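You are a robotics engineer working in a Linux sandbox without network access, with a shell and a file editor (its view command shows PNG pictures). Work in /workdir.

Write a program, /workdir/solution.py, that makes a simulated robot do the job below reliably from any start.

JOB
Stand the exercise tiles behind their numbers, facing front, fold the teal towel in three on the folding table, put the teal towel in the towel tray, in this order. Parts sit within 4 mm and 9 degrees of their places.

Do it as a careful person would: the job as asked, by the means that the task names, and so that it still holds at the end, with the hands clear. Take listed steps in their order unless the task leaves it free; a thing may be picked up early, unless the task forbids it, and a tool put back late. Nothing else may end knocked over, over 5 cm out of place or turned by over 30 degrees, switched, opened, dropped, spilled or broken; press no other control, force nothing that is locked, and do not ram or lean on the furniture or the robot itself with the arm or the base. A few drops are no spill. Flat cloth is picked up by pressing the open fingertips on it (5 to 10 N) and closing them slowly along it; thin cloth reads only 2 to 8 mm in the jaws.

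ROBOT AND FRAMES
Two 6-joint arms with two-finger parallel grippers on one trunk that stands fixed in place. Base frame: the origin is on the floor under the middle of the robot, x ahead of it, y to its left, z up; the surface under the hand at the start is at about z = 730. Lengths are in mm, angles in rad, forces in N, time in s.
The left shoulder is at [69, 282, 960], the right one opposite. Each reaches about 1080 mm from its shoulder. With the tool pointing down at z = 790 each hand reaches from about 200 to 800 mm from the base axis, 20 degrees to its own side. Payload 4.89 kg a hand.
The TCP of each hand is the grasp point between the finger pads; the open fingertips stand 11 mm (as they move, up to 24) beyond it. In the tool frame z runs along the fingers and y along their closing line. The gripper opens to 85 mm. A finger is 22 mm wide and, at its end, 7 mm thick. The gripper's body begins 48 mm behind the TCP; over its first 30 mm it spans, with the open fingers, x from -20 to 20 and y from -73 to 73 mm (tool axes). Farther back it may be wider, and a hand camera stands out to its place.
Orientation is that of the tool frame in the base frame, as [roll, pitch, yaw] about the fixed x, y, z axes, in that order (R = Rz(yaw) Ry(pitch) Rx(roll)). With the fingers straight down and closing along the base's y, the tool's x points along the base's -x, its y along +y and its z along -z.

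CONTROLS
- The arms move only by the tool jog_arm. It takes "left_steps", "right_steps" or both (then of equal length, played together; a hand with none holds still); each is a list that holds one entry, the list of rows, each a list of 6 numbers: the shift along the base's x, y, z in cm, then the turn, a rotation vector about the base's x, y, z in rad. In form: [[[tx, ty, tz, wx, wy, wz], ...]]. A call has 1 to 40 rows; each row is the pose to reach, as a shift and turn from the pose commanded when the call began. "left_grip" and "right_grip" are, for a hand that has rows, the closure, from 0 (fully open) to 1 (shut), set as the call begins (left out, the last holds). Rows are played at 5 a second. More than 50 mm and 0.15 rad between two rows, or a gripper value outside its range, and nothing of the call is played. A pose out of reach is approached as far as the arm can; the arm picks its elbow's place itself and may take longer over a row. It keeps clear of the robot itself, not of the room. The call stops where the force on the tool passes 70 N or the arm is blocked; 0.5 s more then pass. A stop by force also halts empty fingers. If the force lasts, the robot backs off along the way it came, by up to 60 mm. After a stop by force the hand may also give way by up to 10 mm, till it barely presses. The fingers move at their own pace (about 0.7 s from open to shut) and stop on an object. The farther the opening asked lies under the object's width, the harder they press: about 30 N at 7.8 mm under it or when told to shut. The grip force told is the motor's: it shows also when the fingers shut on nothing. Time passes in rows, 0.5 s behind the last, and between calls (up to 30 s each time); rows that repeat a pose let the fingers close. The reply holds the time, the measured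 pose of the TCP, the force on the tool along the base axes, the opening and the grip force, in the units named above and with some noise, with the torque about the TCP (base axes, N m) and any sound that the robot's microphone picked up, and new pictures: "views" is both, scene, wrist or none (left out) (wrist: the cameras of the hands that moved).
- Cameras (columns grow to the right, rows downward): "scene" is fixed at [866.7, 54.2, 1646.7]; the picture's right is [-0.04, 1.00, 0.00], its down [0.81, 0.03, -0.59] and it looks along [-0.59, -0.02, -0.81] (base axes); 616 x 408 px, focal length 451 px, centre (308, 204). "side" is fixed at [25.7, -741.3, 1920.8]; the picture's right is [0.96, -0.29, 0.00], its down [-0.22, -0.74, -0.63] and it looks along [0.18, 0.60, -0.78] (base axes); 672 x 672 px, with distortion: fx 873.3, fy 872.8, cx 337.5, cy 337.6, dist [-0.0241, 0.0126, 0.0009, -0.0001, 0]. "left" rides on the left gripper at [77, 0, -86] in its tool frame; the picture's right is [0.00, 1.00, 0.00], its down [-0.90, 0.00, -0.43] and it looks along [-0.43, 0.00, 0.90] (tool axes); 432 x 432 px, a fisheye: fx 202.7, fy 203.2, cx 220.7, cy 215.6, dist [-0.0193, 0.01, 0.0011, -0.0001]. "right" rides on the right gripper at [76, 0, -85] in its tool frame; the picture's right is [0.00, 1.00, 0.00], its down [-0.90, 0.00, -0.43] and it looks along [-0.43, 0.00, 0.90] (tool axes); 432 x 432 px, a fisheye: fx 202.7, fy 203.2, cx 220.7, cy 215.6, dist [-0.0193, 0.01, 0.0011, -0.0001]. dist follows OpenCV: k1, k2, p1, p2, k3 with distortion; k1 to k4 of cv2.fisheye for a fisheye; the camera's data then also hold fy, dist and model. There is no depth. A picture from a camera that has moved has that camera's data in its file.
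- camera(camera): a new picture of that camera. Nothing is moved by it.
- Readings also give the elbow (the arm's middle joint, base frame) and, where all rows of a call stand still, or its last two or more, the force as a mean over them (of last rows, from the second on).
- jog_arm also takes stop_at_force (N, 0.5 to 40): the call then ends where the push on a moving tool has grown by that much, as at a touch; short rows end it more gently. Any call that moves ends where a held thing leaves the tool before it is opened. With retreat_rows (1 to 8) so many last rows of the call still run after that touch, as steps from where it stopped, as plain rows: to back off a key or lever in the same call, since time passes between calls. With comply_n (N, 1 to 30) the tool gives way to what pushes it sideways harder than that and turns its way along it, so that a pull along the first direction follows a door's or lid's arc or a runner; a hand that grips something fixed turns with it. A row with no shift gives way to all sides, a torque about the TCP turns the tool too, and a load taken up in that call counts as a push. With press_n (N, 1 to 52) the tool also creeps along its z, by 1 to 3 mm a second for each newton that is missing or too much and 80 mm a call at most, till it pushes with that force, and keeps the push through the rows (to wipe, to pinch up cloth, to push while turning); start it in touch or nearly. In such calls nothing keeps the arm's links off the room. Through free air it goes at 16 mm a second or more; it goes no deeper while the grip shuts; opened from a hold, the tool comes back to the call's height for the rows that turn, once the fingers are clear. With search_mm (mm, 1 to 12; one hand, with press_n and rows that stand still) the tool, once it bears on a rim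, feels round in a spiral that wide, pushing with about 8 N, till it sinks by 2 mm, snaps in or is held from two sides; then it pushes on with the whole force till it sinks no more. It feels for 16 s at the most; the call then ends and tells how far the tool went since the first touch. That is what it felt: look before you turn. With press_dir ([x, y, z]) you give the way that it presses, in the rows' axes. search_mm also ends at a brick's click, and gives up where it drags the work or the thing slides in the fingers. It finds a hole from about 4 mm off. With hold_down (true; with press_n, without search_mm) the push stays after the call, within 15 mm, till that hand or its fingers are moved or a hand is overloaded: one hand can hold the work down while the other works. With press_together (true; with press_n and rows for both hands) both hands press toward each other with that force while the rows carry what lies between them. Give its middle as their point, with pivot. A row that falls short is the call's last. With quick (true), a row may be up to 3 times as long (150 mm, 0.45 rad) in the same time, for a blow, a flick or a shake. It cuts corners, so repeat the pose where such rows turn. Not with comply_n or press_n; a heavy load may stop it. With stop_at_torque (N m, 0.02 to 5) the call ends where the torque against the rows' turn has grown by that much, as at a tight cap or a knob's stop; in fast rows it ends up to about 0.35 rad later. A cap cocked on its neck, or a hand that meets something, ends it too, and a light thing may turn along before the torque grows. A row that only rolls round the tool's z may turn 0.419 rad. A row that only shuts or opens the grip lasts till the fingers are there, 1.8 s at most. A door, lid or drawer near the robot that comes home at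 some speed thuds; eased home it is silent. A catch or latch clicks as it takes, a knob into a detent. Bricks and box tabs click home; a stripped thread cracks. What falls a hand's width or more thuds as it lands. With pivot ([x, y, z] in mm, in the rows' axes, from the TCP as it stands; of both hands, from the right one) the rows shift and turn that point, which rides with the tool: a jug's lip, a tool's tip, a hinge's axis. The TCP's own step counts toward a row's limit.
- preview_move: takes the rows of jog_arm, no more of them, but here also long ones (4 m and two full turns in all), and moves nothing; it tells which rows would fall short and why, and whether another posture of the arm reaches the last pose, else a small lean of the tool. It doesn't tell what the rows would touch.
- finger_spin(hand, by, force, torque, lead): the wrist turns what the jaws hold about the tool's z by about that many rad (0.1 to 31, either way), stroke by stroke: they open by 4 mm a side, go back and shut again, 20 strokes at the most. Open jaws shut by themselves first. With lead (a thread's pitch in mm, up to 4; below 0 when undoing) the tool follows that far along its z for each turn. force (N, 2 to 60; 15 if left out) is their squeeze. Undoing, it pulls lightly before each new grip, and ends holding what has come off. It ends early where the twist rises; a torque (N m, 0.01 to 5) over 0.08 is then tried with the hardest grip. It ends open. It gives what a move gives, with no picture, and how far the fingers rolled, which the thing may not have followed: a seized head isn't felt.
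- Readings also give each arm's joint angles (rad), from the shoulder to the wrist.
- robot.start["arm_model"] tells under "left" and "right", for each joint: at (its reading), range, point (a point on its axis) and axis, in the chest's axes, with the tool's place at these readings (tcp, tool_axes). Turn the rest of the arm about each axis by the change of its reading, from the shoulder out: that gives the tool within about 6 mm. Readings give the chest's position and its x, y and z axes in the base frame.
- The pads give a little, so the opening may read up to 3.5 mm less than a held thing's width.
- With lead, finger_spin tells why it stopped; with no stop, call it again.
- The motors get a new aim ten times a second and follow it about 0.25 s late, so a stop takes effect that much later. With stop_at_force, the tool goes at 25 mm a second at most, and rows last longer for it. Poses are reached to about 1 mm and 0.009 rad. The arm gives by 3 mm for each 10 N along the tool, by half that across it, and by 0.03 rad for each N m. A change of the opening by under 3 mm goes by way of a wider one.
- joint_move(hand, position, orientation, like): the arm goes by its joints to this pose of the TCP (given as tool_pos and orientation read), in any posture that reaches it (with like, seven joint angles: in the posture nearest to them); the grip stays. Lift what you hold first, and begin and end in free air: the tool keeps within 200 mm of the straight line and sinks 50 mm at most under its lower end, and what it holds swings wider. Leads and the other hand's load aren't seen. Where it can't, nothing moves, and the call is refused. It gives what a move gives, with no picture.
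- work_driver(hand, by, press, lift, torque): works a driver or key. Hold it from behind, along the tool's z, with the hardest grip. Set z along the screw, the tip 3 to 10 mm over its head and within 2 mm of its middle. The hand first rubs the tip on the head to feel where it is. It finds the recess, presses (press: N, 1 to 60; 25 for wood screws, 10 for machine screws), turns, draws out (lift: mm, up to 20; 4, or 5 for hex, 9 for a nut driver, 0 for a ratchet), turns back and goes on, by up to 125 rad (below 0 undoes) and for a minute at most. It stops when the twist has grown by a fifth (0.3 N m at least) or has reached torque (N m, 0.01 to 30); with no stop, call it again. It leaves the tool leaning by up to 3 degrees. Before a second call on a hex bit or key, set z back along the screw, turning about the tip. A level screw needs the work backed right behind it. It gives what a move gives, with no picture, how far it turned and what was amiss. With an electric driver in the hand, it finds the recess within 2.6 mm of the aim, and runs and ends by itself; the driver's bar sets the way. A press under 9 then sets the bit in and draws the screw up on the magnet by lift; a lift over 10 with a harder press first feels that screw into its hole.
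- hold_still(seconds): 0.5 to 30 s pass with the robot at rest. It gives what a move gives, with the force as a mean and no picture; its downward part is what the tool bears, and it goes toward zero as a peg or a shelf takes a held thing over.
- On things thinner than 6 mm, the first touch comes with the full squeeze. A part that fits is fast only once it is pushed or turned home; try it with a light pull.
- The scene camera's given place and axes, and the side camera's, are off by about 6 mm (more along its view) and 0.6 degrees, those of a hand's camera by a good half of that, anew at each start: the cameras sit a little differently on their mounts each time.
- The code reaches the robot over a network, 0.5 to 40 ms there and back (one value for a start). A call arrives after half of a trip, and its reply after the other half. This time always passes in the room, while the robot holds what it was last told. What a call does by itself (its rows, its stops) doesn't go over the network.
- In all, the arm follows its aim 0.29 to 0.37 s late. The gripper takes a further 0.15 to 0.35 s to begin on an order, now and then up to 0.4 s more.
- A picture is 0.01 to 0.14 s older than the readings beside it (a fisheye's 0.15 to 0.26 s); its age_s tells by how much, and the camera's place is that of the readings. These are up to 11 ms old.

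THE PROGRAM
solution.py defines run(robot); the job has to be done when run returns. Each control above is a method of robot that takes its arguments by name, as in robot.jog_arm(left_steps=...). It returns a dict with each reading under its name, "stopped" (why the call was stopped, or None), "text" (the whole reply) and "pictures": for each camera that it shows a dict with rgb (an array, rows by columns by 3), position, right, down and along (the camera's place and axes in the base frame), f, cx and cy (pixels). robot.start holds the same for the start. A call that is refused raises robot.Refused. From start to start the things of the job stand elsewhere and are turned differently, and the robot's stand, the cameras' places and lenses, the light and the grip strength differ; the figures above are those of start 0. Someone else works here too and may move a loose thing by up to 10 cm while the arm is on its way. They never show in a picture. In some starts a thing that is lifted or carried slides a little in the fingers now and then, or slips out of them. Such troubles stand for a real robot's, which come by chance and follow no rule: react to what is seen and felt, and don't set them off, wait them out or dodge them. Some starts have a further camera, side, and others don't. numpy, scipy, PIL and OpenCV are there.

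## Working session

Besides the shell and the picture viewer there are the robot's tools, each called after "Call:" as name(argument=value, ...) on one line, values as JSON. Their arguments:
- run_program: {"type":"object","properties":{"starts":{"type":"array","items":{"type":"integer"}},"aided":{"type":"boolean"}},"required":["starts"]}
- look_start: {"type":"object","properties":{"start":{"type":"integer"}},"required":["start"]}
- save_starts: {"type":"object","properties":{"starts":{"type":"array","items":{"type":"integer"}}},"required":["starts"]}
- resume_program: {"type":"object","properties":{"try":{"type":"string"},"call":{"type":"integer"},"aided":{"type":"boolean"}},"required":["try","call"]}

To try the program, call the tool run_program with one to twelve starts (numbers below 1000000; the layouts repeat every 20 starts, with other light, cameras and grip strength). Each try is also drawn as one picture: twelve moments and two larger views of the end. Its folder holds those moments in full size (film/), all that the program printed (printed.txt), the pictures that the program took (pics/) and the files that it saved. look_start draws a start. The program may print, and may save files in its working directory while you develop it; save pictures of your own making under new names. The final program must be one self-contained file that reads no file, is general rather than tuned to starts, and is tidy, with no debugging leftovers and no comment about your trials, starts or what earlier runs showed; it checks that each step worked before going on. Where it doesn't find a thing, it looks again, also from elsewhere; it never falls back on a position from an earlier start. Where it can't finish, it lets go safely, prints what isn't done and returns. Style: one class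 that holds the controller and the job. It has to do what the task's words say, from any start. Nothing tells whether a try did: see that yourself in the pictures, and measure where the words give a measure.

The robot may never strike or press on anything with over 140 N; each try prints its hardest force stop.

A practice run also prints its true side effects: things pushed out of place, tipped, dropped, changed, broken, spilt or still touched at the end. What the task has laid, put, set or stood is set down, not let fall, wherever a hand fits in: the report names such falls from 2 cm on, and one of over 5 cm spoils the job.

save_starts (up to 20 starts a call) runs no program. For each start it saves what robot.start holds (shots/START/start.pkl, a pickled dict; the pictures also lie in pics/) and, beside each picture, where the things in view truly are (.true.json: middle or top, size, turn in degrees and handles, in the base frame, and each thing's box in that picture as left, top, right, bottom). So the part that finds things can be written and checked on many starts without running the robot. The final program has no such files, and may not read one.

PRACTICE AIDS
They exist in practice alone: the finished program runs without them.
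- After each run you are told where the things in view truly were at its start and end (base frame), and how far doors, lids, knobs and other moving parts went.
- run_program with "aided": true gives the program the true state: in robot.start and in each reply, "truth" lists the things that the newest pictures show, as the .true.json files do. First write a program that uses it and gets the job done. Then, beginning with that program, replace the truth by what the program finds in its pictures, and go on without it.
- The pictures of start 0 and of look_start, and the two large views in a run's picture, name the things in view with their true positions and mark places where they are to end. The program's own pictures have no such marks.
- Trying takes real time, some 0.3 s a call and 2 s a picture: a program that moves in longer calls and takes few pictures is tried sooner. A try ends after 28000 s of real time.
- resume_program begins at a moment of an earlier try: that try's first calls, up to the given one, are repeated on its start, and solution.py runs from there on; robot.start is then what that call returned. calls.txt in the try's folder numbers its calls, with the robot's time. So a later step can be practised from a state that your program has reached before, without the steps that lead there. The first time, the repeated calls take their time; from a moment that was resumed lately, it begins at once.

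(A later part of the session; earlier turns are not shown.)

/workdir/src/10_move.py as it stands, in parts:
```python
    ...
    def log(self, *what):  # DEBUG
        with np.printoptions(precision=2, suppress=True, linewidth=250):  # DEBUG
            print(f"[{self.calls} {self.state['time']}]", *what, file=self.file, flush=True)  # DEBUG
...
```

```bash
cd /workdir; cat src/20_see.py
```

```text
    # ------------------------------------------------------------------ pictures

    def develop(self, name, picture):
        """A picture with its colour cast taken out, as hue and chroma, and its camera."""
        rgb = picture["rgb"].astype(np.float32)
        lit = (rgb.max(-1) > 90) & (rgb.max(-1) < 250)
        for tint in (0.5, 0.25, 0.12):
            grey = rgb[lit & (np.ptp(rgb, axis=-1) < tint * rgb.max(-1))]
            if len(grey) > 500:
                rgb /= np.median(grey / grey.mean(-1, keepdims=True), axis=0)
        hue, saturation, value = cv2.split(cv2.cvtColor(rgb / 255, cv2.COLOR_RGB2HSV))
        glare = np.clip((picture["rgb"][..., 0] - 225.0) / 30, 0, 1)  # orange looks yellow where red is cut off
        hue -= glare * np.interp(hue, [24, 43, 51], [0, 13, 0])
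        axes = np.stack([picture["right"], picture["down"], picture["along"]], axis=1)
        return dict(picture, name=name, hue=hue, saturation=saturation, value=value,
                    chroma=saturation * value, axes=Rotation.from_matrix(axes).as_matrix())

    def camera_pose(self, view, mount=None):
        mount = self.mounts[view["name"]] if mount is None else mount
        return (view["position"] + view["axes"] @ mount[:3],
                view["axes"] @ Rotation.from_rotvec(mount[3:]).as_matrix())

    @staticmethod
    def fisheye(view, angle):
        return angle * np.polyval(np.r_[view["dist"][::-1], 1.0], angle * angle)

    def project(self, view, points, mount=None):
        """The pixels at which a hand's camera sees these points."""
        origin, axes = self.camera_pose(view, mount)
        local = (np.asarray(points, float) - origin) @ axes
        across = np.linalg.norm(local[..., :2], axis=-1) + 1e-9
        scale = self.fisheye(view, np.arctan2(across, local[..., 2])) / across
        return local[..., :2] * scale[..., None] * [view["f"], view["fy"]] + [view["cx"], view["cy"]]

    def rays(self, view, pixels):
        """The camera's place, and the directions in which it sees these pixels."""
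        origin, axes = self.camera_pose(view)
        flat = (np.asarray(pixels, float) - [view["cx"], view["cy"]]) / [view["f"], view["fy"]]
        radius = np.linalg.norm(flat, axis=-1, keepdims=True) + 1e-9
        angles = np.linspace(0, 1.6, 400)
        angle = np.interp(radius, self.fisheye(view, angles), angles)
        return origin, np.concatenate([flat / radius * np.sin(angle), np.cos(angle)], -1) @ axes.T

    def on_level(self, view, pixels, z):
        """The points at height z that these pixels show."""
        origin, rays = self.rays(view, pixels)
        return origin + rays * (z - origin[2]) / np.minimum(rays[..., 2:], -0.05)

    @staticmethod
    def sample(image, pixels):
        return map_coordinates(image, [pixels[..., 1], pixels[..., 0]], order=1)

    @staticmethod
    def near_hue(view, hue, spread):
        return np.exp(-(((view["hue"] - hue + 180) % 360 - 180) / spread) ** 4)

    def colour(self, view, number):
        """How strongly each pixel has the colour of this tile (0 for tile 1)."""
        if number not in view:
            view[number] = view["chroma"] * self.near_hue(view, *COLOURS[number][:2])
        return view[number]

    def patches(self, view, number, z):
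        """Middle, area and outline at height z of each patch in a tile's colour."""
        mask = (view["saturation"] > COLOURS[number][2]) & (self.colour(view, number) > COLOURS[number][3])
        mask = cv2.morphologyEx(mask.astype(np.uint8), cv2.MORPH_CLOSE, np.ones((3, 3)))
        found = []
        for contour in cv2.findContours(mask, cv2.RETR_EXTERNAL, cv2.CHAIN_APPROX_NONE)[0]:
            if len(contour) < 10:
                continue
            outline = self.on_level(view, cv2.convexHull(contour)[:, 0], z)
            moments = cv2.moments(outline[:, :2].astype(np.float32))
            if moments["m00"] > 60:
                middle = np.array([moments["m10"], moments["m01"], z * moments["m00"]]) / moments["m00"]
                found.append((middle, moments["m00"], outline))
        return found

    def edges(self, view, image, points, outward, reach, faint):
        """Where paint ends near these points of an outline: which points, pixels, normals."""
        pixels = self.project(view, points)
        tangent = self.project(view, points + np.cross(outward, points - self.camera_pose(view)[0]) * 1e-3) - pixels
        normal = tangent[:, ::-1] * [1, -1] / (np.linalg.norm(tangent, axis=1, keepdims=True) + 1e-9)
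        normal *= np.sign(np.sum(normal * (self.project(view, points + outward) - pixels), 1))[:, None]
        steps = np.arange(-reach - 2, reach + 2.01, 0.25)
        profile = self.sample(image, pixels[:, None] + normal[:, None] * steps[:, None])
        inner, outer = profile[:, :-12], profile[:, 12:]
        fall = (inner - outer) * (1 - 0.3 * np.abs(steps[6:-6]) / reach) * (outer < 0.6 * inner)
        rows, best = np.arange(len(points)), fall.argmax(1)
        inner, outer = inner[rows, best], outer[rows, best]
        window = profile[rows[:, None], best[:, None] + np.arange(13)]
        share = np.clip((window - outer[:, None]) / (inner - outer + 1e-6)[:, None], 0, 1)
        offset = steps[best] + 0.25 * (share.sum(1) - 0.5)
        seen = (fall[rows, best] > faint) & (np.abs(offset) < reach)
        seen &= np.linalg.norm(pixels - [view["cx"], view["cy"]], axis=1) < 0.47 * image.shape[0]
        return seen, (pixels + normal * offset[:, None])[seen], normal[seen]

    @staticmethod
    def shifted(pose, change):
        """A pose (place, axes) after a shift and a turn in its own frame."""
        return pose[0] + pose[1] @ change[:3], pose[1] @ Rotation.from_rotvec(change[3:6]).as_matrix()

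    def fit(self, views, outline, pose, slack, calibrate=None, reaches=(6, 3, 2), faint=0.06):
        """Fit a thing's pose, and a camera's seat if one is named, to the colour edges in views.

        outline(eye) gives, for an eye in the thing's frame, (tile number, points, outward
        directions); slack says how far each of the six numbers of the pose may be off.
        Returns the pose and the share of the outline that lies on an edge.
        """
        scale = np.r_[slack, 1.0, 4.0, 4.0, 4.0, 0.008, 0.008, 0.008]
        x = np.zeros(13 if calibrate else 7)
        if calibrate:
            x[7:] = self.mounts[calibrate] / scale[7:]
        for reach in reaches:
            place, axes = self.shifted(pose, x[:6] * scale[:6])
            matches, total = [], 0
            for view in views:
                for number, points, outward in outline((self.camera_pose(view)[0] - place) @ axes):
                    seen, pixels, normal = self.edges(view, self.colour(view, number),
                                                      place + points @ axes.T, outward @ axes.T, reach, faint)
                    matches.append((view, points[seen], pixels, normal))
                    total += len(points)
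            matches = [(view, *(np.concatenate([m[i] for m in matches if m[0] is view]) for i in (1, 2, 3)))
                       for view in views if any(m[0] is view for m in matches)]
            if sum(len(m[1]) for m in matches) < 4:
                return pose, 0.0

            def misses(x):
                place, axes = self.shifted(pose, x[:6] * scale[:6])
                return np.concatenate([
                    np.sum((self.project(view, place + points @ axes.T,
                                         x[7:] * scale[7:] if view["name"] == calibrate else None)
                            - pixels) * normal, 1) + 0.3 * x[6]
                    for view, points, pixels, normal in matches])

            def cost(x):
                miss = misses(x)
                return np.r_[2 * miss / (1 + (miss * 2 / reach) ** 2) ** 0.25, x]

            x = least_squares(cost, x, max_nfev=12).x
            if calibrate:
                self.mounts[calibrate] = x[7:] * scale[7:]
        self.rms = np.sqrt(np.mean(np.minimum(misses(x) ** 2, 1))), x[6] * 0.3  # DEBUG
        return self.shifted(pose, x[:6] * scale[:6]), np.sum(np.abs(misses(x)) < 1.0) / total

    # ------------------------------------------------------------------ stand and tiles in pictures

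    @staticmethod
    def level_axes(along):
        """Upright axes whose x runs in this direction on the table."""
        x = np.array([along[0], along[1], 0.0]) / np.hypot(along[0], along[1])
        return np.stack([x, np.cross(UP, x), UP], axis=1)

    @staticmethod
    def label_outline(numbers):
        """The labels' edges in the stand's frame, whose origin is the mouth of the middle slot."""
        rim = [((side * LABEL[0] / 2, y, 0), (side, 0, 0)) for side in (-1, 1) for y in (-6, -2, 2, 6)]
        rim += [((x, side * LABEL[1] / 2, 0), (0, side, 0)) for side in (-1, 1) for x in (-11, -8.5, 8.5, 11)]
        points, outward = np.array(rim, float).transpose(1, 0, 2)
        return lambda eye: [(n, points + [(n - 3) * PITCH, -LABEL_AHEAD, 0], outward) for n in numbers]

    def spot_stand(self, view):
        """The stand's pose from the row of coloured labels, or of the tiles that stand behind them; or None."""
        best, score = None, 0.3
        for z, ahead, largest in ((STAND_TOP, LABEL_AHEAD, 1000), (TILE_Z + 10, 0, 9000)):
            spots = [(n, middle) for n in range(7) for middle, area, _ in self.patches(view, n, z)
                     if 200 < area < largest]
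            rows = [[(n, at) for n, at in spots if np.linalg.norm(at - at_a - (at_b - at_a) * (n - a) / (b - a)) < 7]
                    for (a, at_a), (b, at_b) in itertools.combinations(spots, 2)
                    if a != b and abs(np.linalg.norm(at_b - at_a) / (b - a) / PITCH - 1) < 0.1]
            row = max(rows, key=len, default=[])
            if len(row) < 3:
                continue
            along, middle = np.polyfit([n - 3 for n, _ in row], [at for _, at in row], 1)
            axes = self.level_axes(along)
            pose = np.r_[middle[:2], STAND_TOP] + axes[:, 1] * ahead, axes
            pose, share = self.fit([view], self.label_outline(range(7)), pose,
                                   [10, 10, 0.01, 0.001, 0.001, 0.05], reaches=(8, 4, 2))
            if share > score:
                best, score = pose, share
        return best

    @staticmethod
    def tile_outline(number, sunk=0.0):
        """The edges of a tile that an eye sees against other things, down to where it is sunk."""
        low, high = -TILE / 2 + UP * sunk, TILE / 2

        def outline(eye):
            points, outward = [], []
            for along in range(3):
                a, b = (along + 1) % 3, (along + 2) % 3
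                for side_a, side_b in itertools.product((-1, 1), repeat=2):
                    edge, out = np.zeros(3), np.zeros(3)
                    edge[a], edge[b] = (high if side_a > 0 else low)[a], (high if side_b > 0 else low)[b]
                    shows = side_a * (eye[a] - edge[a]) > 0, side_b * (eye[b] - edge[b]) > 0
                    if shows[0] == shows[1] or (sunk and edge[2] < 0):
                        continue
                    out[a], out[b] = side_a, side_b
                    for t in np.linspace(low[along] + 2, high[along] - 2, (8, 4, 8)[along]):
                        edge[along] = t
                        sight = edge - eye
                        normal = np.cross(np.eye(3)[along], sight)
                        points.append(edge.copy())
                        outward.append(normal * np.sign(normal @ out) / np.linalg.norm(normal))
            return [(number, np.array(points), np.array(outward))]

        return outline

    def print_on(self, view, number, pose):
        """The share of the tile's face toward the camera that is print rather than its own colour."""
        place, axes = pose
        side = np.sign((self.camera_pose(view)[0] - place) @ axes[:, 1])
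        face = [(x, side * TILE[1] / 2, z) for x in range(-17, 18) for z in range(-8, 31)]
        saturation = self.sample(view["saturation"], self.project(view, place + np.array(face) @ axes.T))
        return np.mean(saturation < 0.75 * np.percentile(saturation, 85))

    def spot_tile(self, view, number):
        """The pose of a tile that stands upright in a slot, or None, and how well it fits the picture."""
        label = self.stand[0] + self.stand[1] @ [(number - 3) * PITCH, -LABEL_AHEAD, 0]
        label_seen = self.on_level(view, self.project(view, label), TILE_Z + 15)
        best, score = None, 0.5
        for middle, area, outline in self.patches(view, number, TILE_Z + 15):
            if not 200 < area < 9000 or np.linalg.norm(middle - label_seen) < 8:
                continue
            guesses = [self.tiles[number][1]] if number in self.tiles else [self.stand[1]]
            _, (length, width), angle = cv2.minAreaRect(outline[:, :2].astype(np.float32))
            if max(length, width) > 2 * min(length, width):
                along = self.turn(UP, angle + (90 if width > length else 0))[:, 0]
                guesses.append(self.level_axes(along * np.sign(along @ guesses[0][:, 0])))
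            for axes in guesses:
                pose, share = self.fit([view], self.tile_outline(number, SLOT_DEPTH),
                                       (middle - UP * 15, axes), [10, 10, 0.01, 0.001, 0.001, 0.15], reaches=(8, 4, 2))
                if share > score:
                    best, score = pose, share
        return best, score
```

```bash
cd /workdir; cat src/30_tiles.py src/40_cloth_see.py
```

```text
    # ------------------------------------------------------------------ tiles

    def lookouts(self, hand, near=None):
        """Pictures of the table: from above a place if one is given, then from all over."""
        side = 1 if hand == "left" else -1
        eyes = [(500, 170, 1150), (480, -100, 1120), (600, 350, 1120), (350, 250, 1150), (620, 0, 1100)]
        eyes = [(x, y * side, z) for x, y, z in eyes]
        if near is not None:
            eyes.insert(0, (near[0] - 50, near[1], 1040))
        for eye in eyes:
            yield self.look_from(hand, eye, self.down([-1, 0]))

    def find_stand(self, calibrate=False):
        """Find the stand; with calibrate, also how the left camera sits on its mount."""
        for view in self.lookouts("left", self.stand and self.stand[0]):
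            rough = self.spot_stand(view)
            if rough is None:
                continue
            middle, (along, back, _) = rough[0] - rough[1][:, 1] * LABEL_AHEAD, rough[1].T
            stations = [(middle + UP * 195, self.down(along))]
            if calibrate:
                stations = [(middle - along * 60 + UP * 195, self.down(-along)),
                            (middle - back * 45 + UP * 245, self.turn(along, 15) @ self.down(-back)),
                            (middle + UP * 195, self.down(-back)),
                            (middle + along * 60 + UP * 195, self.down(along))]
            views = [view] + [self.look_from("left", *station) for station in stations]
            mount = self.mounts["left"]
            pose, share = self.fit(views, self.label_outline(range(7)), self.spot_stand(views[-1]) or rough,
                                   [10, 10, 0.5, 0.001, 0.001, 0.05], "left" if calibrate else None, (8, 4, 2, 2))
            self.log("stand", pose[0], pose[1][:, 0], share, self.mounts["left"] * [1, 1, 1, 57, 57, 57])  # DEBUG
            if share > 0.55:
                self.stand = pose
                return view
            self.mounts["left"] = mount
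        raise self.Failed("the stand is not to be seen")

    def slot(self, number):
        """The pose of a tile that stands in its slot."""
        place, axes = self.stand
        return place * [1, 1, 0] + axes[:, 0] * (number - 3) * PITCH + UP * TILE_Z, axes

    def in_place(self, number, pose):
        """Whether a tile that is seen in this pose sits in its slot, which leaves it about 1 mm of play."""
        place, axes = self.slot(number)
        return np.linalg.norm(pose[0] - place) < 6 and Rotation.from_matrix(pose[1] @ axes.T).magnitude() < np.radians(9)

    def find_tile(self, number):
        """A tile's pose as seen from straight above it."""
        lookouts = self.lookouts("left", self.stand[0] + self.stand[1][:, 1] * 60)
        pose = self.tiles.get(number)
        for _ in range(10):
            if pose is None:
                view = next(lookouts, None)
                if view is None:
                    break
                pose, _ = self.spot_tile(view, number)
                continue
            self.tiles[number] = last = pose
            view = self.look_from("left", pose[0] + UP * 173, self.down(pose[1][:, 0]))
            pose, share = self.spot_tile(view, number)
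            self.log("tile", number + 1, pose and pose[0], share)  # DEBUG
            if share > 0.7 and np.linalg.norm(pose[0] - last[0]) < 20:
                self.tiles[number] = pose
                self.side = min(self.side, pose[0][1] - PITCH / 2 - 5)
                return pose
        raise self.Failed(f"tile {number + 1} is not to be seen")

    def in_tool(self, hand, pose):
        return (pose[0] - self.place(hand)) @ self.axes(hand), self.axes(hand).T @ pose[1]

    def from_tool(self, hand, pose):
        return self.place(hand) + self.axes(hand) @ pose[0], self.axes(hand) @ pose[1]

    def pick_tile(self, number, pose):
        """Take an upright tile by its top; its pose in the tool's frame, or None."""
        axes = self.down(pose[1][:, 0])
        grip = pose[0] + UP * (TILE[2] / 2 - 11)
        self.fly("left", grip + UP * 45, axes, grip[2] + 45, opening=32)
        seen, share = self.fit([self.look("left")], self.tile_outline(number, 68), pose,
                               [3, 3, 0.01, 0.001, 0.001, 0.05], reaches=(4, 2))
        self.log("check", seen[0] - pose[0], share)  # DEBUG
        if share < 0.5 or np.linalg.norm(seen[0] - pose[0]) > 3:
            return None
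        if not self.touch("left", grip, axes):
            self.settle("left", grip, axes, 1.3)
            self.stay(["left"], 5, opening=0)
            if 3 < self.opening("left") < 11:
                place, _ = self.in_tool("left", pose)
                return place * [1, 0, 1], np.diag([1.0, -1.0, -1.0])
        self.let_go("left", 32)
        return None

    def let_go(self, hand, opening, rise=55):
        self.stay([hand], 4, opening=opening)
        self.move(hand, self.place(hand) + UP * rise, rest=0)

    @staticmethod
    def over(goal, held, height=SLOT_DEPTH + 16):
        """The hand's pose that holds the tile this far above a pose."""
        axes = goal[1] @ held[1].T
        return goal[0] + UP * height - axes @ held[0], axes

    def carry_tile(self, goal, held):
        """Bring the held tile over a slot, by the lane behind the stand."""
        back = self.stand[1][:, 1]
        place, axes = self.over(goal, held)
        lane = place + back * (42 + (self.stand[0] - goal[0]) @ back)
        start = np.array([*self.place("left")[:2], lane[2]])
        self.move("left", start, step=15, rest=0)
        self.travel({"left": [(start + back * ((lane - start) @ back), axes), (lane, axes), (place, axes)]},
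                    step=25, rest=3)

    def held_tile(self, view, number, held):
        """The tile's pose in the tool's frame, from where its foot and its top end in the picture."""
        ends = [((x, y, z), (np.sign(x), 0, np.sign(z) * 0.5)) for y in (-1.5, -0.5, 0.5, 1.5)
                for x, z in ((TILE[0] / 2, -TILE[2] / 2), (0.7 - TILE[0] / 2, TILE[2] / 2 - 0.7))]
        points, outward = np.array(ends).transpose(1, 0, 2)
        pose, share = self.fit([view], lambda eye: [(number, points, outward)], self.from_tool("left", held),
                               [2, 0.01, 4, 0.001, 0.07, 0.001], reaches=(18, 4), faint=0.025)
        seen = self.in_tool("left", pose)
        self.log("held", seen[0] - held[0], Rotation.from_matrix(seen[1] @ held[1].T).as_rotvec()[1] * 57, share, "at", pose[0], [(t["centre"], t["tilt"]) for t in self.truth if t["name"] == "exercise tile" and np.linalg.norm(t["centre"] - pose[0]) < 25])  # DEBUG
        return seen if share > 0.7 and np.linalg.norm(self.foot(seen) - self.foot(held)) > 2.8 else held

    @staticmethod
    def foot(pose):
        return pose[0] - pose[1][:, 2] * TILE[2] / 2

    def feel_into_slot(self, goal, held):
        """Put one corner of the tile in, slide till the other drops, and push it home; True if it went."""
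        along, back, _ = goal[1].T
        seat, upright = self.foot(goal), goal[1] @ held[1].T
        leaning = self.turn(back, 5) @ upright
        aim = seat - along * 2.5 - leaning @ self.foot(held)

        def gap():
            return (self.foot(self.from_tool("left", held)) - seat) @ goal[1]

        self.move("left", aim + UP * (SLOT_DEPTH + 6), leaning, step=8, rest=3)
        free = self.force("left")
        self.touch("left", aim + UP * 7, force=2, step=2)
        self.stay(["left"], 3, press_n=3)
        for _ in range(11):
            push = (self.force("left") - free) @ back
            self.log("   gap", gap(), push)  # DEBUG
            if gap()[2] < 9 or gap()[0] > 3:
                break
            on_rail = gap()[2] > SLOT_DEPTH - 0.5
            step = back * np.clip(0.6 * push - 0.3 * on_rail * gap()[1], -0.8, 0.8) + along * (0.3 if on_rail else 1.0)
            self.move("left", self.place("left") + step, step=1, press_n=3, exact=False)
        if gap()[2] < SLOT_DEPTH - 5:
            below = self.foot(self.from_tool("left", held)) * [1, 1, 0] + UP * (seat[2] - 5) - along * 0.8
            self.touch("left", below - upright @ self.foot(held), upright, step=2.5)
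        self.log("in", gap())  # DEBUG
        return gap()[2] < 5

    def set_tile(self, number, held):
        """Stand the held tile in its slot; True if it went in."""
        self.carry_tile(self.slot(number), held)
        for _ in range(6):
            if not self.holds("left"):
                raise self.Slipped("the fingers are empty")
            view = self.look("left")
            stand, share = self.fit([view], self.label_outline(range(number, min(number + 3, 7))),
                                    self.stand, [3, 3, 0.01, 0.001, 0.001, 0.003])
            self.log("over slot", number + 1, "stand", (stand[0] - self.stand[0]) @ stand[1], share)  # DEBUG
            if share < 0.5:
                self.move("left", self.place("left") + UP * 90)
                self.find_stand()
                self.fly("left", *self.over(self.slot(number), held), CLEAR + 40, rest=3)
                continue
            self.stand, held = stand, self.held_tile(view, number, held)
            if self.feel_into_slot(self.slot(number), held):
                return True
            self.move("left", self.place("left") + UP * 15, step=8, rest=0)
            self.move("left", *self.over(self.slot(number), held), step=8, rest=3)
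        self.carry_tile(self.tiles[number], held)
        self.feel_into_slot(self.tiles[number], held)
        return False

    def stray_tiles(self):
        """The tiles that do not stand in their slots with their pictures to the front."""
        for again in (False, True):
            if again:
                self.find_stand()
            middle, (along, back, _) = self.stand[0], self.stand[1].T
            views = [self.look_from("left", middle - back * ahead + UP * 210, self.turn(along, tilt) @ self.down(-back))
                     for ahead, tilt in ((40, 0), (150, 10))]
            stand, share = self.fit(views, self.label_outline(range(7)), self.stand, [3, 3, 0.01, 0.001, 0.001, 0.01])
            if share > 0.6:
                self.stand = stand
                break
        strays = []
        for number in range(7):
            pose, share = self.fit(views, self.tile_outline(number, SLOT_DEPTH), self.slot(number),
                                   [3, 2, 3, 0.03, 0.03, 0.03], reaches=(5, 3, 2))
            printed = self.print_on(views[1], number, pose)
            self.log("stands", number + 1, (pose[0] - self.slot(number)[0]) @ pose[1], Rotation.from_matrix(pose[1] @ self.stand[1].T).as_rotvec() * 57, round(share, 2), round(printed, 3))  # DEBUG
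            if share < 0.5 or not self.in_place(number, pose):
                strays.append(number)
        return strays

    def stand_tile(self, number):
        for _ in range(4):
            pose = self.find_tile(number)
            if self.in_place(number, pose):
                return
            held = self.pick_tile(number, pose)
            if held is None:
                continue
            try:
                went_in = self.set_tile(number, held)
            except self.Slipped as trouble:
                self.log("SLIPPED", trouble)  # DEBUG
                went_in = False
            self.let_go("left", 28)
            if went_in:
                self.tiles[number] = self.slot(number)
                return

    def stand_tiles(self):
        self.park("right")
        view = self.find_stand(calibrate=True)
        for number in range(7):
            pose, _ = self.spot_tile(view, number)
            if pose is not None:
                self.tiles[number] = pose
        strays = range(7)
        for _ in range(3):
            for number in strays:
                self.stand_tile(number)
            strays = self.stray_tiles()
            if not strays:
                return
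        raise self.Failed(f"tiles {[number + 1 for number in strays]} do not stand in their slots")

    # ------------------------------------------------------------------ towel and tray in pictures

    def chart(self, view, image, z):
        """An image laid out on the map of the table at height z; nan where the view shows nothing."""
        cells = np.stack(np.indices(MAP_SHAPE), -1) * MAP_CELL + MAP_ORIGIN
        pixels = self.project(view, np.concatenate([cells, np.full((*MAP_SHAPE, 1), z)], -1))
        shown = np.linalg.norm(pixels - [view["cx"], view["cy"]], axis=-1) < 208
        return np.where(shown & (pixels[..., 1] < view["cy"] + 20), self.sample(image, pixels), np.nan)

    def outlines(self, chart, least):
        """Outlines of where a chart is above this level, largest first."""
        mask = (cv2.GaussianBlur(np.nan_to_num(chart), (0, 0), 0.8) > least).astype(np.uint8)
        mask = cv2.morphologyEx(mask, cv2.MORPH_OPEN, np.ones((3, 3)))
        self.mask = mask  # DEBUG
        contours = cv2.findContours(mask, cv2.RETR_EXTERNAL, cv2.CHAIN_APPROX_NONE)[0]
        return [contour[:, 0, ::-1] * MAP_CELL + MAP_ORIGIN
                for contour in sorted(contours, key=cv2.contourArea, reverse=True)]

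    @staticmethod
    def area(outline):
        return cv2.contourArea(outline.astype(np.float32))

    @classmethod
    def box(cls, outline):
        """Middle, unit vector most nearly ahead, and size along and across it, of the tightest box."""
        middle, size, angle = cv2.minAreaRect(outline.astype(np.float32))
        quarters = round(angle / 90)
        ahead = cls.turn(UP, angle - 90 * quarters)[:2, 0]
        return np.array(middle), ahead, np.array(size[::-1] if quarters % 2 else size)

    @staticmethod
    def corners(outline):
        """The outline's pointed places, each with its edges, its place along the outline and a rating."""
        closed = np.vstack([gaussian_filter1d(outline, 1.5, axis=0, mode="wrap")] * 2)[:len(outline) + 1]
        run = np.r_[0, np.cumsum(np.linalg.norm(np.diff(closed, axis=0), axis=1))]
        rim = np.stack([np.interp(np.arange(0, run[-1], 2.0), run, closed[:, k]) for k in (0, 1)], 1)
        before, after = np.roll(rim, 12, 0) - rim, np.roll(rim, -12, 0) - rim
        sense = np.sign(cv2.contourArea(rim.astype(np.float32), oriented=True))
        angle = np.arctan2(sense * (after[:, 0] * before[:, 1] - after[:, 1] * before[:, 0]),
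                           np.sum(after * before, 1)) % (2 * np.pi)
        found = []
        for at in np.flatnonzero((angle == minimum_filter1d(angle, 21, mode="wrap")) & (angle < np.radians(135))):
            edges, anchors, bend = [], [], 0.0
            for way in (-1, 1):
                points = rim[(at + way * np.arange(4, 31)) % len(rim)]
                anchor = points[:16].mean(0)
                edge = np.linalg.svd(points[:16] - anchor)[2][0]
                edges.append(edge * np.sign(edge @ (points[15] - points[0])))
                anchors.append(anchor)
                bend += np.sqrt(np.mean(((points - anchor) @ [edge[1], -edge[0]]) ** 2))
            tip = anchors[0] + edges[0] * np.linalg.lstsq(np.transpose(edges), anchors[1] - anchors[0], rcond=None)[0][0]
            tip = rim[at] + (tip - rim[at]) * min(4.5 / (np.linalg.norm(tip - rim[at]) + 1e-9), 1)
            opening = np.degrees(np.arccos(np.clip(edges[0] @ edges[1], -1, 1)))
            found.append(dict(tip=tip, edges=edges, rim=rim, at=at,
                              flaw=max((opening - 90) / 8, (90 - opening) / 20) + bend / 5))
        return found

    @staticmethod
    def hem(corner, other):
        """The outline from one corner to another by the shorter way: its sense, its length and how much it winds."""
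        rim = corner["rim"]
        steps = (other["at"] - corner["at"] + len(rim) // 2) % len(rim) - len(rim) // 2
        points = rim[(corner["at"] + np.sign(steps) * np.arange(6, max(abs(steps) - 6, 12))) % len(rim)]
        course = np.unwrap(np.arctan2(*np.diff(gaussian_filter1d(points, 2, axis=0, mode="nearest"), axis=0).T))
        return int(steps > 0), 2.0 * abs(steps), np.abs(np.diff(course[::3])).sum()

    def teal(self, view):
        return self.chart(view, view["saturation"] * self.near_hue(view, TOWEL_HUE, 25) * (view["value"] > 0.05), CLOTH_Z)

    def spot_towel(self, views):
        """The outline of the largest thing that is teal in all the views that show it, or None; and where they cut it."""
        chart = np.fmin.reduce([self.teal(view) for view in views])
        outlines = self.outlines(chart, TEAL)
        if not outlines or self.area(outlines[0]) < 12000:
            return None, None
        unseen = cv2.dilate(np.isnan(chart).astype(np.uint8), np.ones((7, 7)))
        cut = unseen[tuple(((outlines[0] - MAP_ORIGIN) / MAP_CELL).astype(int).T)] > 0
        return outlines[0], outlines[0][cut]

    def still_there(self, view, outline, place):
        """Whether the towel still has this outline round a place."""
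        chart, cells = self.teal(view), ((outline - MAP_ORIGIN) / MAP_CELL)[:, ::-1].astype(np.int32)
        expected = cv2.fillPoly(np.zeros(MAP_SHAPE, np.uint8), [cells], 1) > 0
        near = np.linalg.norm(np.stack(np.indices(MAP_SHAPE), -1) * MAP_CELL + MAP_ORIGIN - place, axis=-1) < 90
        wrong = (near & np.isfinite(chart) & ((chart > TEAL) != expected)).astype(np.uint8)
        self.log("still there", *[cv2.erode(wrong, np.ones((k, k))).sum() for k in (1, 3, 5, 7)])  # DEBUG
        return cv2.erode(wrong, np.ones((6, 6))).sum() < 30

    def flap(self, view, outline):
        """How far the part that is folded back reaches from the far edge: to the shadow under its hem."""
        middle, ahead, size = self.box(outline)
        back, side = np.arange(60, size[0] - 60, 2.0), np.arange(25 - size[1] / 2, size[1] / 2 - 25, 2.0)
        points = middle + (size[0] / 2 - back[:, None, None]) * ahead + side[:, None] * self.across(ahead)
        value = self.sample(view["value"], self.project(view, np.insert(points, 2, CLOTH_Z + 6, axis=-1)))
        value = cv2.GaussianBlur(np.log(value + 1e-3), (0, 0), sigmaX=3, sigmaY=1)
        dark = cv2.morphologyEx(value, cv2.MORPH_BLACKHAT, np.ones((9, 1)))
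        self.log("flap", np.median(np.max(back[:, None] * (dark >= 0.7 * dark.max(0)), axis=0)), size, np.median(dark.max(0)))  # DEBUG
        return np.median(np.max(back[:, None] * (dark >= 0.7 * dark.max(0)), axis=0))

    def spot_tray(self, view):
        """The tray's middle, the direction of its short side and whether all of it shows; or None."""
        chart = self.chart(view, view["saturation"] * self.near_hue(view, WOOD_HUE, 16), TRAY_RIM)
        for outline in self.outlines(chart, 0.28)[:5]:
            outline = cv2.convexHull(outline.astype(np.float32))[:, 0]
            middle, ahead, size = self.box(outline)
            self.log("tray?", middle, ahead, size, self.area(outline) / size.prod())  # DEBUG
            if np.all(np.abs(size - TRAY) < [70, 25]) and self.area(outline) > 0.8 * size.prod():
                return middle, ahead, np.all(np.abs(size - TRAY) < 14)
        return None

    def spot_front(self, view):
        """The x of the table's near edge: the last clear step to a lighter white before the tray."""
        chart = self.chart(view, view["value"] - 2 * view["chroma"], TABLE_Z)
        last = int((self.tray[0][0] - TRAY[0] / 2 - 20 - MAP_ORIGIN[0]) / MAP_CELL)
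        rise = np.diff(chart[:last + 1], axis=0)
        shown = np.isfinite(rise)
        rise = gaussian_filter1d(np.where(shown, rise, 0).sum(1) / np.maximum(shown.sum(1), 100), 1)
        steps = np.flatnonzero((rise == maximum_filter1d(rise, 9)) & (rise >= 0.35 * rise.max()))
        self.log("front", MAP_ORIGIN[0] + MAP_CELL * (steps + 0.5), rise[steps] / rise.max(), np.sort(rise[rise == maximum_filter1d(rise, 9)] / rise.max())[::-1][:5])  # DEBUG
        return MAP_ORIGIN[0] + MAP_CELL * (steps[-1] + 0.5)
```

```bash
cd /workdir; cat src/50_towel.py
```

```text
    # ------------------------------------------------------------------ towel

    def look_down(self, spot):
        return self.look_from("left", (spot[0], max(spot[1], -330), 1100), self.down([-1, 0]), 950)

    def find_tray(self):
        """Find the tray, and the table's near edge before it."""
        spots = [(380, 170), (450, 50), (450, 300), (330, 50), (330, 300), (560, 170), (400, -200)]
        for spot in ([self.tray[0]] if self.tray else []) + spots:
            for _ in range(3):
                view = self.look_down(spot)
                tray = self.spot_tray(view)
                if tray is None:
                    break
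                middle, ahead, whole = tray
                if whole and np.linalg.norm(middle - spot) < 70:
                    self.tray = middle, ahead
                    self.front = self.front or self.spot_front(view)
                    self.log("tray", self.tray, "front", self.front)  # DEBUG
                    return
                spot = middle
        raise self.Failed("the tray is not to be seen")

    def find_towel(self, near):
        """The towel's outline, from two places above it, and one of the two views."""
        for spot in (near, (450, -200), (450, 100), (600, -300), (300, -300), (400, 350)):
            for _ in range(3):
                views = [self.look_down(np.add(spot, shift)) for shift in ((30, 90), (-30, -20))]
                outline, cut = self.spot_towel(views)
                if outline is None:
                    break
                middle, ahead, size = self.box(outline)
                self.log("towel", middle, ahead, size, round(self.area(outline)), round(self.area(outline) / size.prod(), 3))  # DEBUG
                if np.linalg.norm(middle - spot) < 90:
                    for _ in range(2):
                        if len(cut):
                            self.log("cut", cut[len(cut) // 2], len(cut))  # DEBUG
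                            views.append(self.look_down((middle + 2 * cut[len(cut) // 2]) / 3))
                            outline, cut = self.spot_towel(views)
                    return outline, views[1]
                spot = middle
        raise self.Failed("the towel is not to be seen")

    def bed(self):
        """The middle of the towel's near edge when it is laid: beside the other things, in reach of both hands."""
        side = min(self.tray[0][1] - TRAY[1] / 2, self.slot(6)[0][1] - 45, self.side)
        return np.array([max(self.front + 70, 345), side - 55 - WIDTH / 2])

    def corner_pairs(self, outline, near=None):
        """Pairs of corners, left and right; first those most like the ends of a short edge, near a place if given."""
        def rating(pair):
            _, length, winding = self.hem(*pair)
            middle, line = (pair[0]["tip"] + pair[1]["tip"]) / 2, pair[0]["tip"] - pair[1]["tip"]
            return (pair[0]["flaw"] + pair[1]["flaw"] + min(abs(length - WIDTH + 8) / 12, 8) + winding
                    + (line @ [0.3, 1] < 0) + (0 if near is None else np.linalg.norm(middle - near) / 40))

        corners = self.corners(outline)
        pairs = [(left, right) for left, right in itertools.permutations(corners, 2)
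                 if np.linalg.norm(left["tip"] - right["tip"]) > 190 and self.unit(left["tip"] - right["tip"])[1] > -0.4]
        self.log("corners", *[(c["tip"].round().tolist(), round(float(c["flaw"]), 1)) for c in corners], sorted(round(float(rating(p)), 1) for p in pairs)[:3])  # DEBUG
        return sorted(pairs, key=rating)

    def bite(self, corner, edge):
        """Where to pinch one of a corner's two edges, short of the table's own, and the way into the cloth there."""
        along, across = corner["edges"][edge], corner["edges"][1 - edge]
        inward = self.unit(across - along * (across @ along))
        place = corner["tip"] + along * MARGIN + inward * (BITE - JAWS / 2)
        overhang = self.front + 14 + abs(inward[0]) * JAWS / 2 - place[0]
        return place + along * np.clip(overhang / max(along[0], 0.3), 0, 90), inward

    def bites(self, pair):
        """For each hand, its bite on the edge between two corners."""
        return {hand: self.bite(corner, self.hem(corner, other)[0])
                for hand, corner, other in zip(HANDS, pair, pair[::-1])}

    def past_rim(self, points):
        """How far outside the tray's rim these points lie."""
        middle, ahead = self.tray
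        return np.max(np.abs((points - middle) @ np.c_[ahead, self.across(ahead)]) - TRAY / 2, axis=1)

    def has_room(self, place, inward):
        """Whether a hand can pinch here: clear of all other things, and not where it has twice got no cloth."""
        fingers, body = (place + np.outer([-half, 0, half], inward) for half in (JAWS / 2, 60))
        along, back = ((body - self.stand[0][:2]) @ self.stand[1][:2, :2]).T
        return ((np.all(self.past_rim(fingers) > 20) or np.all(self.past_rim(fingers) < -28))
                and not np.any((np.abs(along) < 3.5 * PITCH + 6) & (back > -50))
                and self.front + 8 < fingers[:, 0].min() and body[:, 0].max() + 20 < self.front + FREE_DEPTH
                and fingers[:, 1].min() > self.tray[0][1] - TRAY[1] / 2 - FREE_WIDTH
                and sum(np.linalg.norm(place - miss) < 18 for miss in self.misses) < 2)

    def grip_for(self, hand, bite, goal, spin=0.0):
        """The upright axes for a bite that best let the wrist go on to a goal, turning by spin degrees."""
        def strain(axes):
            turned = self.turn(UP, spin) @ axes
            heading, roll = self.heading(hand, (*bite[0], TABLE_Z), axes)
            reached, last_roll = self.heading(hand, (*goal[:2], TABLE_Z), turned)
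            facing_other = turned[1, 0] * SIDE[hand] < -0.5
            return max(abs(roll), abs(last_roll)) + abs(reached - heading - spin) + 30 * facing_other

        return min((self.down(side * np.cross(UP, [*bite[1], 0])) for side in (-1, 1)), key=strain)

    def pinch(self, bites, grips, outline, layers=1, onward=None):
        """Press the fingertips on the cloth and close them along it, if the towel still has this outline.

        On several layers the hands tip their outer fingers down to the table, and the inner
        ones stay in place. Poses that the hands are to go on to have to be in reach as well.
        """
        jaws, tip, shift = (JAWS, 0, 0) if layers == 1 else (STACK_JAWS, -8, STACK_JAWS / 5)
        paths = {}
        for hand, (place, inward) in bites.items():
            middle, inward = np.array([*place, TABLE_Z + TIP]), np.r_[inward, 0]
            axes = self.lean(hand, middle, self.turn(np.cross(UP, inward), tip) @ grips[hand], inward)
            paths[hand] = [(middle + UP * height, axes) for height in (190, 70, 10)]
        if not all(self.has_room(*bite) for bite in bites.values()): self.log("no room")  # DEBUG
        if not (all(self.has_room(*bite) for bite in bites.values()) and self.reaches(paths)
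                and (onward is None or self.reaches({hand: paths[hand] + onward[hand] for hand in bites}))):
            raise self.Unreachable("the towel lies out of the hands' reach")
        self.misses += [place for place, _ in bites.values()]
        self.travel({hand: path[:1] for hand, path in paths.items()}, rest=0, opening=jaws, exact=False)
        self.travel({hand: path[1:2] for hand, path in paths.items()}, rest=3, exact=False)
        if any(np.linalg.norm(self.place(hand) - path[1][0]) > 10 for hand, path in paths.items()):
            raise self.Missed("the hands do not get to the towel")
        if "left" in bites and not self.still_there(self.look("left"), outline, bites["left"][0]):
            raise self.Missed("the towel has moved")
        self.travel({hand: path[2:] for hand, path in paths.items()}, step=6, stop_at_force=10, exact=False)
        if any(self.place(hand)[2] > path[2][0][2] + 35 for hand, path in paths.items()):
            raise self.Missed("something is in the hands' way")
        press = dict(press_n=7, press_dir=[0, 0, -1])
        self.stay(bites, 10, **press)
        for opening in (jaws / 2, 0):
            self.travel({hand: [(self.place(hand) + np.r_[bites[hand][1], 0] * shift, None)] for hand in bites},
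                        step=6, opening=opening, exact=False, **press)
        self.snap("pinched")  # DEBUG
        if not all(self.holds(hand) for hand in bites):
            self.misses[-len(bites):] = [place for hand, (place, _) in bites.items() if not self.holds(hand)]
            raise self.Missed("the fingers got no cloth")
        self.misses = []

    def carry(self, grips, stations, span, **options):
        """Take the middle between the hands through stations (x, y, z); span runs from the right hand to the left."""
        paths = {}
        for hand in grips:
            places = [np.array(station, float) + np.r_[span, 0] * SIDE[hand] / 2 for station in stations]
            paths[hand] = [(place, self.lean(hand, place, grips[hand])) for place in places]
        return self.travel(paths, **{"step": 18, **options})

    def release(self, hands=HANDS):
        """Open the hands, take them straight up, and make room for the left one to look."""
        self.stay(hands, 4, opening=34)
        self.travel({hand: [(self.place(hand) * [1, 1, 0] + UP * max(self.place(hand)[2], 900), None)]
                     for hand in hands}, step=20, rest=0, exact=False)
        self.snap("released")  # DEBUG
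        self.park("right")

    def hang(self, bites, spot, outline):
        """Lift the towel by two bites and draw them taut, the left one at a spot; the hands' axes and span.

        A long span is drawn out farther ahead, where the arms have room for it.
        """
        line, ahead = bites["left"][0] - bites["right"][0], np.array([180.0, 0, 0])
        twist, span = -self.bearing([line[1], -line[0]]), np.linalg.norm(line) - 4
        self.log("hang", spot, bites, twist, span)  # DEBUG
        start = np.r_[bites["right"][0] + line / 2, TABLE_Z + TIP + 90]
        end = spot - [0, span / 2, 0] + ahead * (span > SHORT_SPAN)
        grips, hung, paths = {}, {}, {}
        for hand, bite in bites.items():
            spin, arm = twist + (90 - self.bearing(bite[1]) - twist) % 180 - 90, np.array([0, SIDE[hand] * span / 2, 0])
            grips[hand], paths[hand] = self.grip_for(hand, bite, end + arm, spin), []
            for share in (0, 1 / 3, 2 / 3, 1):
                place = start + (end - start) * share + self.turn(UP, twist * (share - 1)) @ arm
                hung[hand] = self.turn(UP, spin * share) @ grips[hand]
                paths[hand].append((place, self.lean(hand, place, hung[hand])))
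        self.pinch(bites, grips, outline, onward=paths)
        self.travel({hand: [(self.place(hand) + UP * 90, None)] for hand in HANDS}, step=20, rest=0, exact=False)
        self.travel({hand: path[1:] for hand, path in paths.items()}, step=25, exact=False)
        if span > SHORT_SPAN or not self.touch("right", spot - [0, SHORT_SPAN + 5, 0], force=3, step=3, exact=False):
            span = max(span, SHORT_SPAN)
            self.carry(hung, [spot + ahead - [0, span / 2, 0]], (0, span), step=25, exact=False)
            self.touch("right", spot + ahead - [0, max(LENGTH + 20, span), 0], force=3, step=3, exact=False)
        if not all(self.holds(hand) for hand in HANDS):
            raise self.Slipped("a hand has lost the towel")
        return hung, self.place("left")[1] - self.place("right")[1] - 4

    def lay_out(self, outline, neat):
        """Lift the towel by two corners and lay it down open; the stage that this should bring it to.

        If they are the ends of a short edge, that third is folded back. A towel that was
        not neat before hangs askew, and gets more room.
        """
        x, y = self.bed() + ([0, 0] if neat else [8, -25])
        left, top = y + WIDTH / 2 - MARGIN, TIP + LENGTH - BITE + (30 if neat else 50)
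        for pair in self.corner_pairs(outline, (x, y) if neat else None)[:6]:
            with contextlib.suppress(self.Unreachable):
                grips, span = self.hang(self.bites(pair), np.array([x - 75, left, TABLE_Z + top]), outline)
                break
        else:
            return self.fetch(outline)
        self.log("span", span)  # DEBUG
        self.snap("hanging")  # DEBUG
        if span < SHORT_SPAN - 5:
            end, stage = (193, ONE_FOLD) if neat else (165, OPENED)
            path = [(-75, top)] * 6 + [(265, 270), (300, 170), (end + 55, 130), (end + 15, 80), (end, 40)]
        else:
            path, stage = [(250, 400), (250, 290), (120, 170), (15, 70), (-15, 40)], HEAP
        self.carry(grips, [(x + ahead, left - span / 2, TABLE_Z + up) for ahead, up in path], (0, span), exact=False)
        self.release()
        return stage

    def draw_out(self, hand):
        """Lay down a towel that hangs from one hand, drawn out along the clear part of the table."""
        x, y = self.bed()
        self.park("left" if hand == "right" else "right")
        if hand == "right":
            end = max(y - 330, self.tray[0][1] - TRAY[1] / 2 - FREE_WIDTH + 70)
            path = [(x + 80, end + 480, 600), (x + 80, end + 480, 560), (x + 80, end, 40)]
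        else:
            path = [(x + 190, y + 20, 560), (x + 190, y + 20, 440), (x - 40, y + 90, 40)]
        path.insert(0, (*self.place(hand)[:2], max(self.place(hand)[2] - TABLE_Z, 560)))
        self.carry({hand: self.down([-1, 0])}, np.add(path, UP * TABLE_Z), (0, 0), step=25, exact=False)
        self.release([hand])

    def fetch(self, outline):
        """Lift the towel with one hand, by a corner if it can, so that it falls open, and lay it down."""
        corners = sorted(self.corners(outline), key=lambda corner: corner["flaw"])
        bites = [self.bite(corner, edge) for corner in corners if corner["flaw"] < 6 for edge in (0, 1)]
        middle = outline.mean(0)
        bites += [(place, np.array([0.0, 1.0])) for place in [middle, *(middle + outline[::len(outline) // 8]) / 2]
                  if cv2.pointPolygonTest(outline.astype(np.float32), place.tolist(), True) > JAWS / 2]
        for hand, other in (HANDS[::-1], HANDS):
            self.park(other)
            for bite in bites:
                self.log("fetch", hand, bite)  # DEBUG
                with contextlib.suppress(self.Unreachable):
                    self.pinch({hand: bite}, {hand: self.grip_for(hand, bite, bite[0])}, outline)
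                    self.draw_out(hand)
                    return HEAP
        raise self.Failed("the towel lies out of the hands' reach")

    def fold_over(self, outline):
        """Fold the near third over the other two."""
        middle, ahead, size = self.box(outline)
        bites = self.bites(self.corner_pairs(outline, middle - ahead * size[0] / 2)[0])
        grips = {hand: self.grip_for(hand, bites[hand], bites[hand][0] + ahead * 260) for hand in HANDS}
        self.pinch(bites, grips, outline)
        start = (self.place("left") + self.place("right"))[:2] / 2
        span = self.across(ahead) * (np.linalg.norm(self.place("left") - self.place("right")) - 2)
        end = middle + ahead * (size[0] / 2 - 38)
        arc = [(0, 10), (0.03, 30), (0.15, 75), (0.35, 110), (0.55, 115), (0.8, 90), (0.95, 55), (1, 33)]
        stations = [(*start + (end - start) * share, TABLE_Z + TIP + height) for share, height in arc]
        try:
            self.carry(grips, stations, span, step=15, exact=False)
        except self.Slipped:
            reached = (self.place("left") + self.place("right"))[0] / 2
            self.carry(grips, [at for at in stations[:0:-1] if at[0] < reached] + stations[:1], span, exact=False)
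            raise self.Missed("a corner slipped out of the fingers")
        self.release()
        return FOLDED

    def put_in_tray(self, outline):
        """Take the folded towel by its two ends, held taut, and set it down in the tray."""
        middle, ahead, size = self.box(outline)
        goal, across = self.tray[0] + self.tray[1] * 8, self.across(ahead)
        half = size[1] / 2 - STACK_BITE + STACK_JAWS / 2
        bites = {hand: (middle + across * SIDE[hand] * half, -across * SIDE[hand]) for hand in HANDS}
        grips = {hand: self.grip_for(hand, bites[hand], goal + across * SIDE[hand] * half) for hand in HANDS}
        self.pinch(bites, grips, outline, layers=3)
        span = np.linalg.norm(self.place("left") - self.place("right")) - 3
        start = (self.place("left") + self.place("right"))[:2] / 2
        spin = self.turn(UP, self.bearing(self.tray[1]) - self.bearing(ahead))
        ends = {"left": ({hand: spin @ grips[hand] for hand in HANDS}, goal, self.across(self.tray[1]) * span),
                "right": (grips, start, across * span)}
        high, leader = TRAY_RIM + 95, "left"
        try:
            self.carry(grips, [(*start, high)], across * span, step=12, rest=0, exact=False)
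            self.carry(ends["left"][0], [(goal[0], start[1], high), (*goal, high)], ends["left"][2], step=25)
        except self.Slipped:
            leader = "left" if self.holds("left") else "right"  # the loose end has to trail
            grips, goal, line = ends[leader]
            short = goal - self.unit(line) * SIDE[leader] * 100
            self.carry(grips, [(self.tray[0][0], self.place("left")[1] - span / 2, high), (*short, high)], line)
        grips, goal, line = ends[leader]
        self.carry(grips, [(*goal, TRAY_RIM + 45)], line, step=15, rest=3, exact=False)
        self.carry(grips, [(*goal, TRAY_FLOOR + TIP + 7)], line, step=5, stop_at_force=6, exact=False)
        self.release()

    def has_shape(self, outline, length, slack):
        """Whether the outline is a rectangle of this length by the towel's width."""
        _, _, size = self.box(outline)
        return (abs(size[0] - length) < slack and abs(size[1] - WIDTH - 3) < slack + 2
                and self.area(outline) > (size[0] - slack - 2) * (size[1] - slack))

    def stage_seen(self, aim, outline, view, slack):
        """How far the towel has got: to the stage that the last move aimed at, or to an earlier one."""
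        if aim == FOLDED:
            return FOLDED if self.has_shape(outline, LENGTH / 3 + 5, slack + 6) else HEAP
        if (aim == ONE_FOLD and self.has_shape(outline, LENGTH * 2 / 3 + 8, slack)
                and self.box(outline)[2][0] + self.flap(view, outline) > LENGTH + 5 - slack):
            return ONE_FOLD
        return OPENED if aim != HEAP and self.area(outline) > 0.52 * LENGTH * WIDTH else HEAP

    def stow_towel(self):
        """Fold the towel and put it in the tray, looking after each move at what it has brought about.

        A towel that gets no further, or lies unfolded on the tray, is shaken out from one hand.
        """
        self.find_tray()
        stage, effort, slack, expected = HEAP, 0, 8, self.bed() + [30, 100]
        for attempt in range(40):
            outline, view = self.find_towel(expected)
            stage, expected = self.stage_seen(stage, outline, view, slack), self.bed() + [WIDTH / 2, 0]
            self.o = outline; self.mark(f"step{attempt}")  # DEBUG
            self.log("STEP", attempt, "stage", stage, "effort", effort, "slack", slack)  # DEBUG
            self.done.discard("fold")
            if stage == FOLDED:
                self.done.add("fold")
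                self.find_tray()
                if np.all(self.past_rim(outline) < -3):
                    return
            roomy = stage != HEAP or self.area(outline) > 0.52 * LENGTH * WIDTH
            effort += 1 if roomy else 2
            try:
                if effort > 6 + 3 * stage + 2 * roomy or (stage != FOLDED and np.any(self.past_rim(outline) < -10)):
                    stage, effort = self.fetch(outline), 0
                elif stage == FOLDED:
                    self.put_in_tray(outline)
                    expected = self.tray[0]
                elif stage == ONE_FOLD:
                    stage = self.fold_over(outline)
                else:
                    stage, slack = self.lay_out(outline, neat=stage == OPENED), min(slack + 1.5 * stage, 20)
            except self.Unreachable:
                self.log("missed reach")  # DEBUG
                effort = np.inf
            except self.Missed as trouble:
                self.log("missed", trouble)  # DEBUG
                self.release()
            except (self.Slipped, self.Blocked) as trouble:
                self.log("slipped", trouble)  # DEBUG
                self.let_down()
                stage = HEAP
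        raise self.Failed("the towel does not come to lie as it should")

    def let_down(self):
        """Lay down what is left in the hands, from one of them."""
        for hand, other in (HANDS[::-1], HANDS):
            if self.holds(hand):
                self.stay([other], 4, opening=34)
                with contextlib.suppress(self.Slipped):
                    return self.draw_out(hand)
        return self.release()
```

```bash
cd /workdir; cat > t26.py <<'EOF'
import glob,re,numpy as np,collections
vals=collections.defaultdict(list)
for f in sorted(glob.glob('runs/*/log.txt')):
    for l in open(f):
        m=re.search(r'\] stands (\d) .* ([\d.]+) ([\d.]+)$',l)
        if m: vals[int(m[1])].append((float(m[3]),float(m[2]),f.split('/')[1]))
for n in sorted(vals):
    v=sorted(vals[n]); print(n,len(v),v[:3],np.median([x[0] for x in v]),v[-1][0])
EOF
python3 t26.py; cat inj.py | head -80; cat plans.py; ls runs | tail -20
```

```text
1 41 [(0.105, 0.88, '026_start30'), (0.138, 0.89, '026_start30'), (0.171, 0.84, '023_start17')] 0.218 0.273
2 41 [(0.147, 1.0, '025_start31'), (0.154, 0.93, '026_start30'), (0.155, 0.96, '034_start102')] 0.192 0.24
3 41 [(0.0, 0.86, '023_start17'), (0.001, 0.93, '026_start41'), (0.001, 0.95, '026_start28')] 0.015 0.079
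4 41 [(0.199, 0.91, '026_start41'), (0.199, 0.97, '026_start28'), (0.217, 0.98, '026_start35')] 0.268 0.367
5 41 [(0.238, 0.88, '034_start244'), (0.246, 0.82, '026_start26'), (0.258, 0.82, '025_start37')] 0.295 0.404
6 41 [(0.293, 0.96, '034_start244'), (0.293, 0.96, '034_start244'), (0.293, 1.0, '025_start31')] 0.338 0.393
7 41 [(0.232, 0.88, '025_start37'), (0.237, 0.89, '026_start35'), (0.238, 0.89, '025_start22')] 0.273 0.375
import inspect
class Faulty(Job):
    plan = None
    def jog(self, steps, opening=None, **options):
        names = [f.function for f in inspect.stack()]
        if self.plan and opening is None and self.plan[0] in names and not (self.plan[0] == "lay_out" and "hang" in names) and all(self.holds(h) for h in HANDS):
            where, nth, share, hands, stops = self.plan
            self.seen = getattr(self, "seen", 0) + 1
            if self.seen == nth:
                self.plan = None
                k = max(int(len(next(iter(steps.values()))[0]) * share), 1)
                Job.jog(self, {h: [r[0][:k]] for h, r in steps.items()}, **options)
                self.log("INJECT", where, nth, hands)
                self.stay(hands, 3, opening=30); self.stay(hands, 4, opening=0); self.snap("injected")
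                if stops: return "stopped: the held thing left the tool"
                rest = {}
                for h, r in steps.items():
                    b = np.array(r[0][k - 1])
                    rest[h] = [[np.r_[np.array(x[:3]) - b[:3], (Rotation.from_rotvec(x[3:]) * Rotation.from_rotvec(b[3:]).inv()).as_rotvec()].tolist() for x in r[0][k:]]]
                return Job.jog(self, rest, **options)
        return Job.jog(self, steps, opening, **options)
    def stand_tiles(self):
        self.park("right")
        view = self.find_stand(calibrate=True)
        for n in range(7):
            p, _ = self.spot_tile(view, n)
            if p is not None: self.side = min(self.side, p[0][1] - PITCH / 2 - 5)
    def stray_tiles(self): return []
def layout(robot):
    c = [t["centre"][:2] for t in robot.start["truth"] if t["name"] == "exercise stand"][0]
    return int(np.argmin(np.linalg.norm(np.array(LAYOUTS) - c, axis=1)))
L, R, B = ["left"], ["right"], ["left", "right"]
def run(robot):
    j = Faulty(robot); j.plan = PLANS[layout(robot)]; j.log("PLAN", j.plan); j.run()
PLANS = {0: ("hang", 2, 0.5, ["left"], True), 1: ("hang", 2, 0.95, ["right"], True), 3: ("hang", 5, 0.95, ["left"], False),
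         4: ("lay_out", 3, 0.5, ["right"], True), 5: ("fold_over", 1, 0.5, ["left"], True), 6: ("fold_over", 1, 0.4, ["right"], False),
         10: ("hang", 5, 0.9, ["right"], True), 9: ("put_in_tray", 2, 0.5, ["right"], True), 12: ("hang", 2, 0.95, ["left", "right"], True),
         13: ("hang", 5, 0.95, ["left", "right"], True), 2: ("hang", 2, 0.7, ["left"], True), 18: ("hang", 2, 0.6, ["right"], False)}
027_start6
027_start8
027_start9
028_start102
028_start110
028_start117
034_start102
034_start232
034_start244
034_start275
034_start289
035_start1
035_start13
035_start18
035_start3
035_start4
035_start5
035_start6
035_start9
036_start18
```

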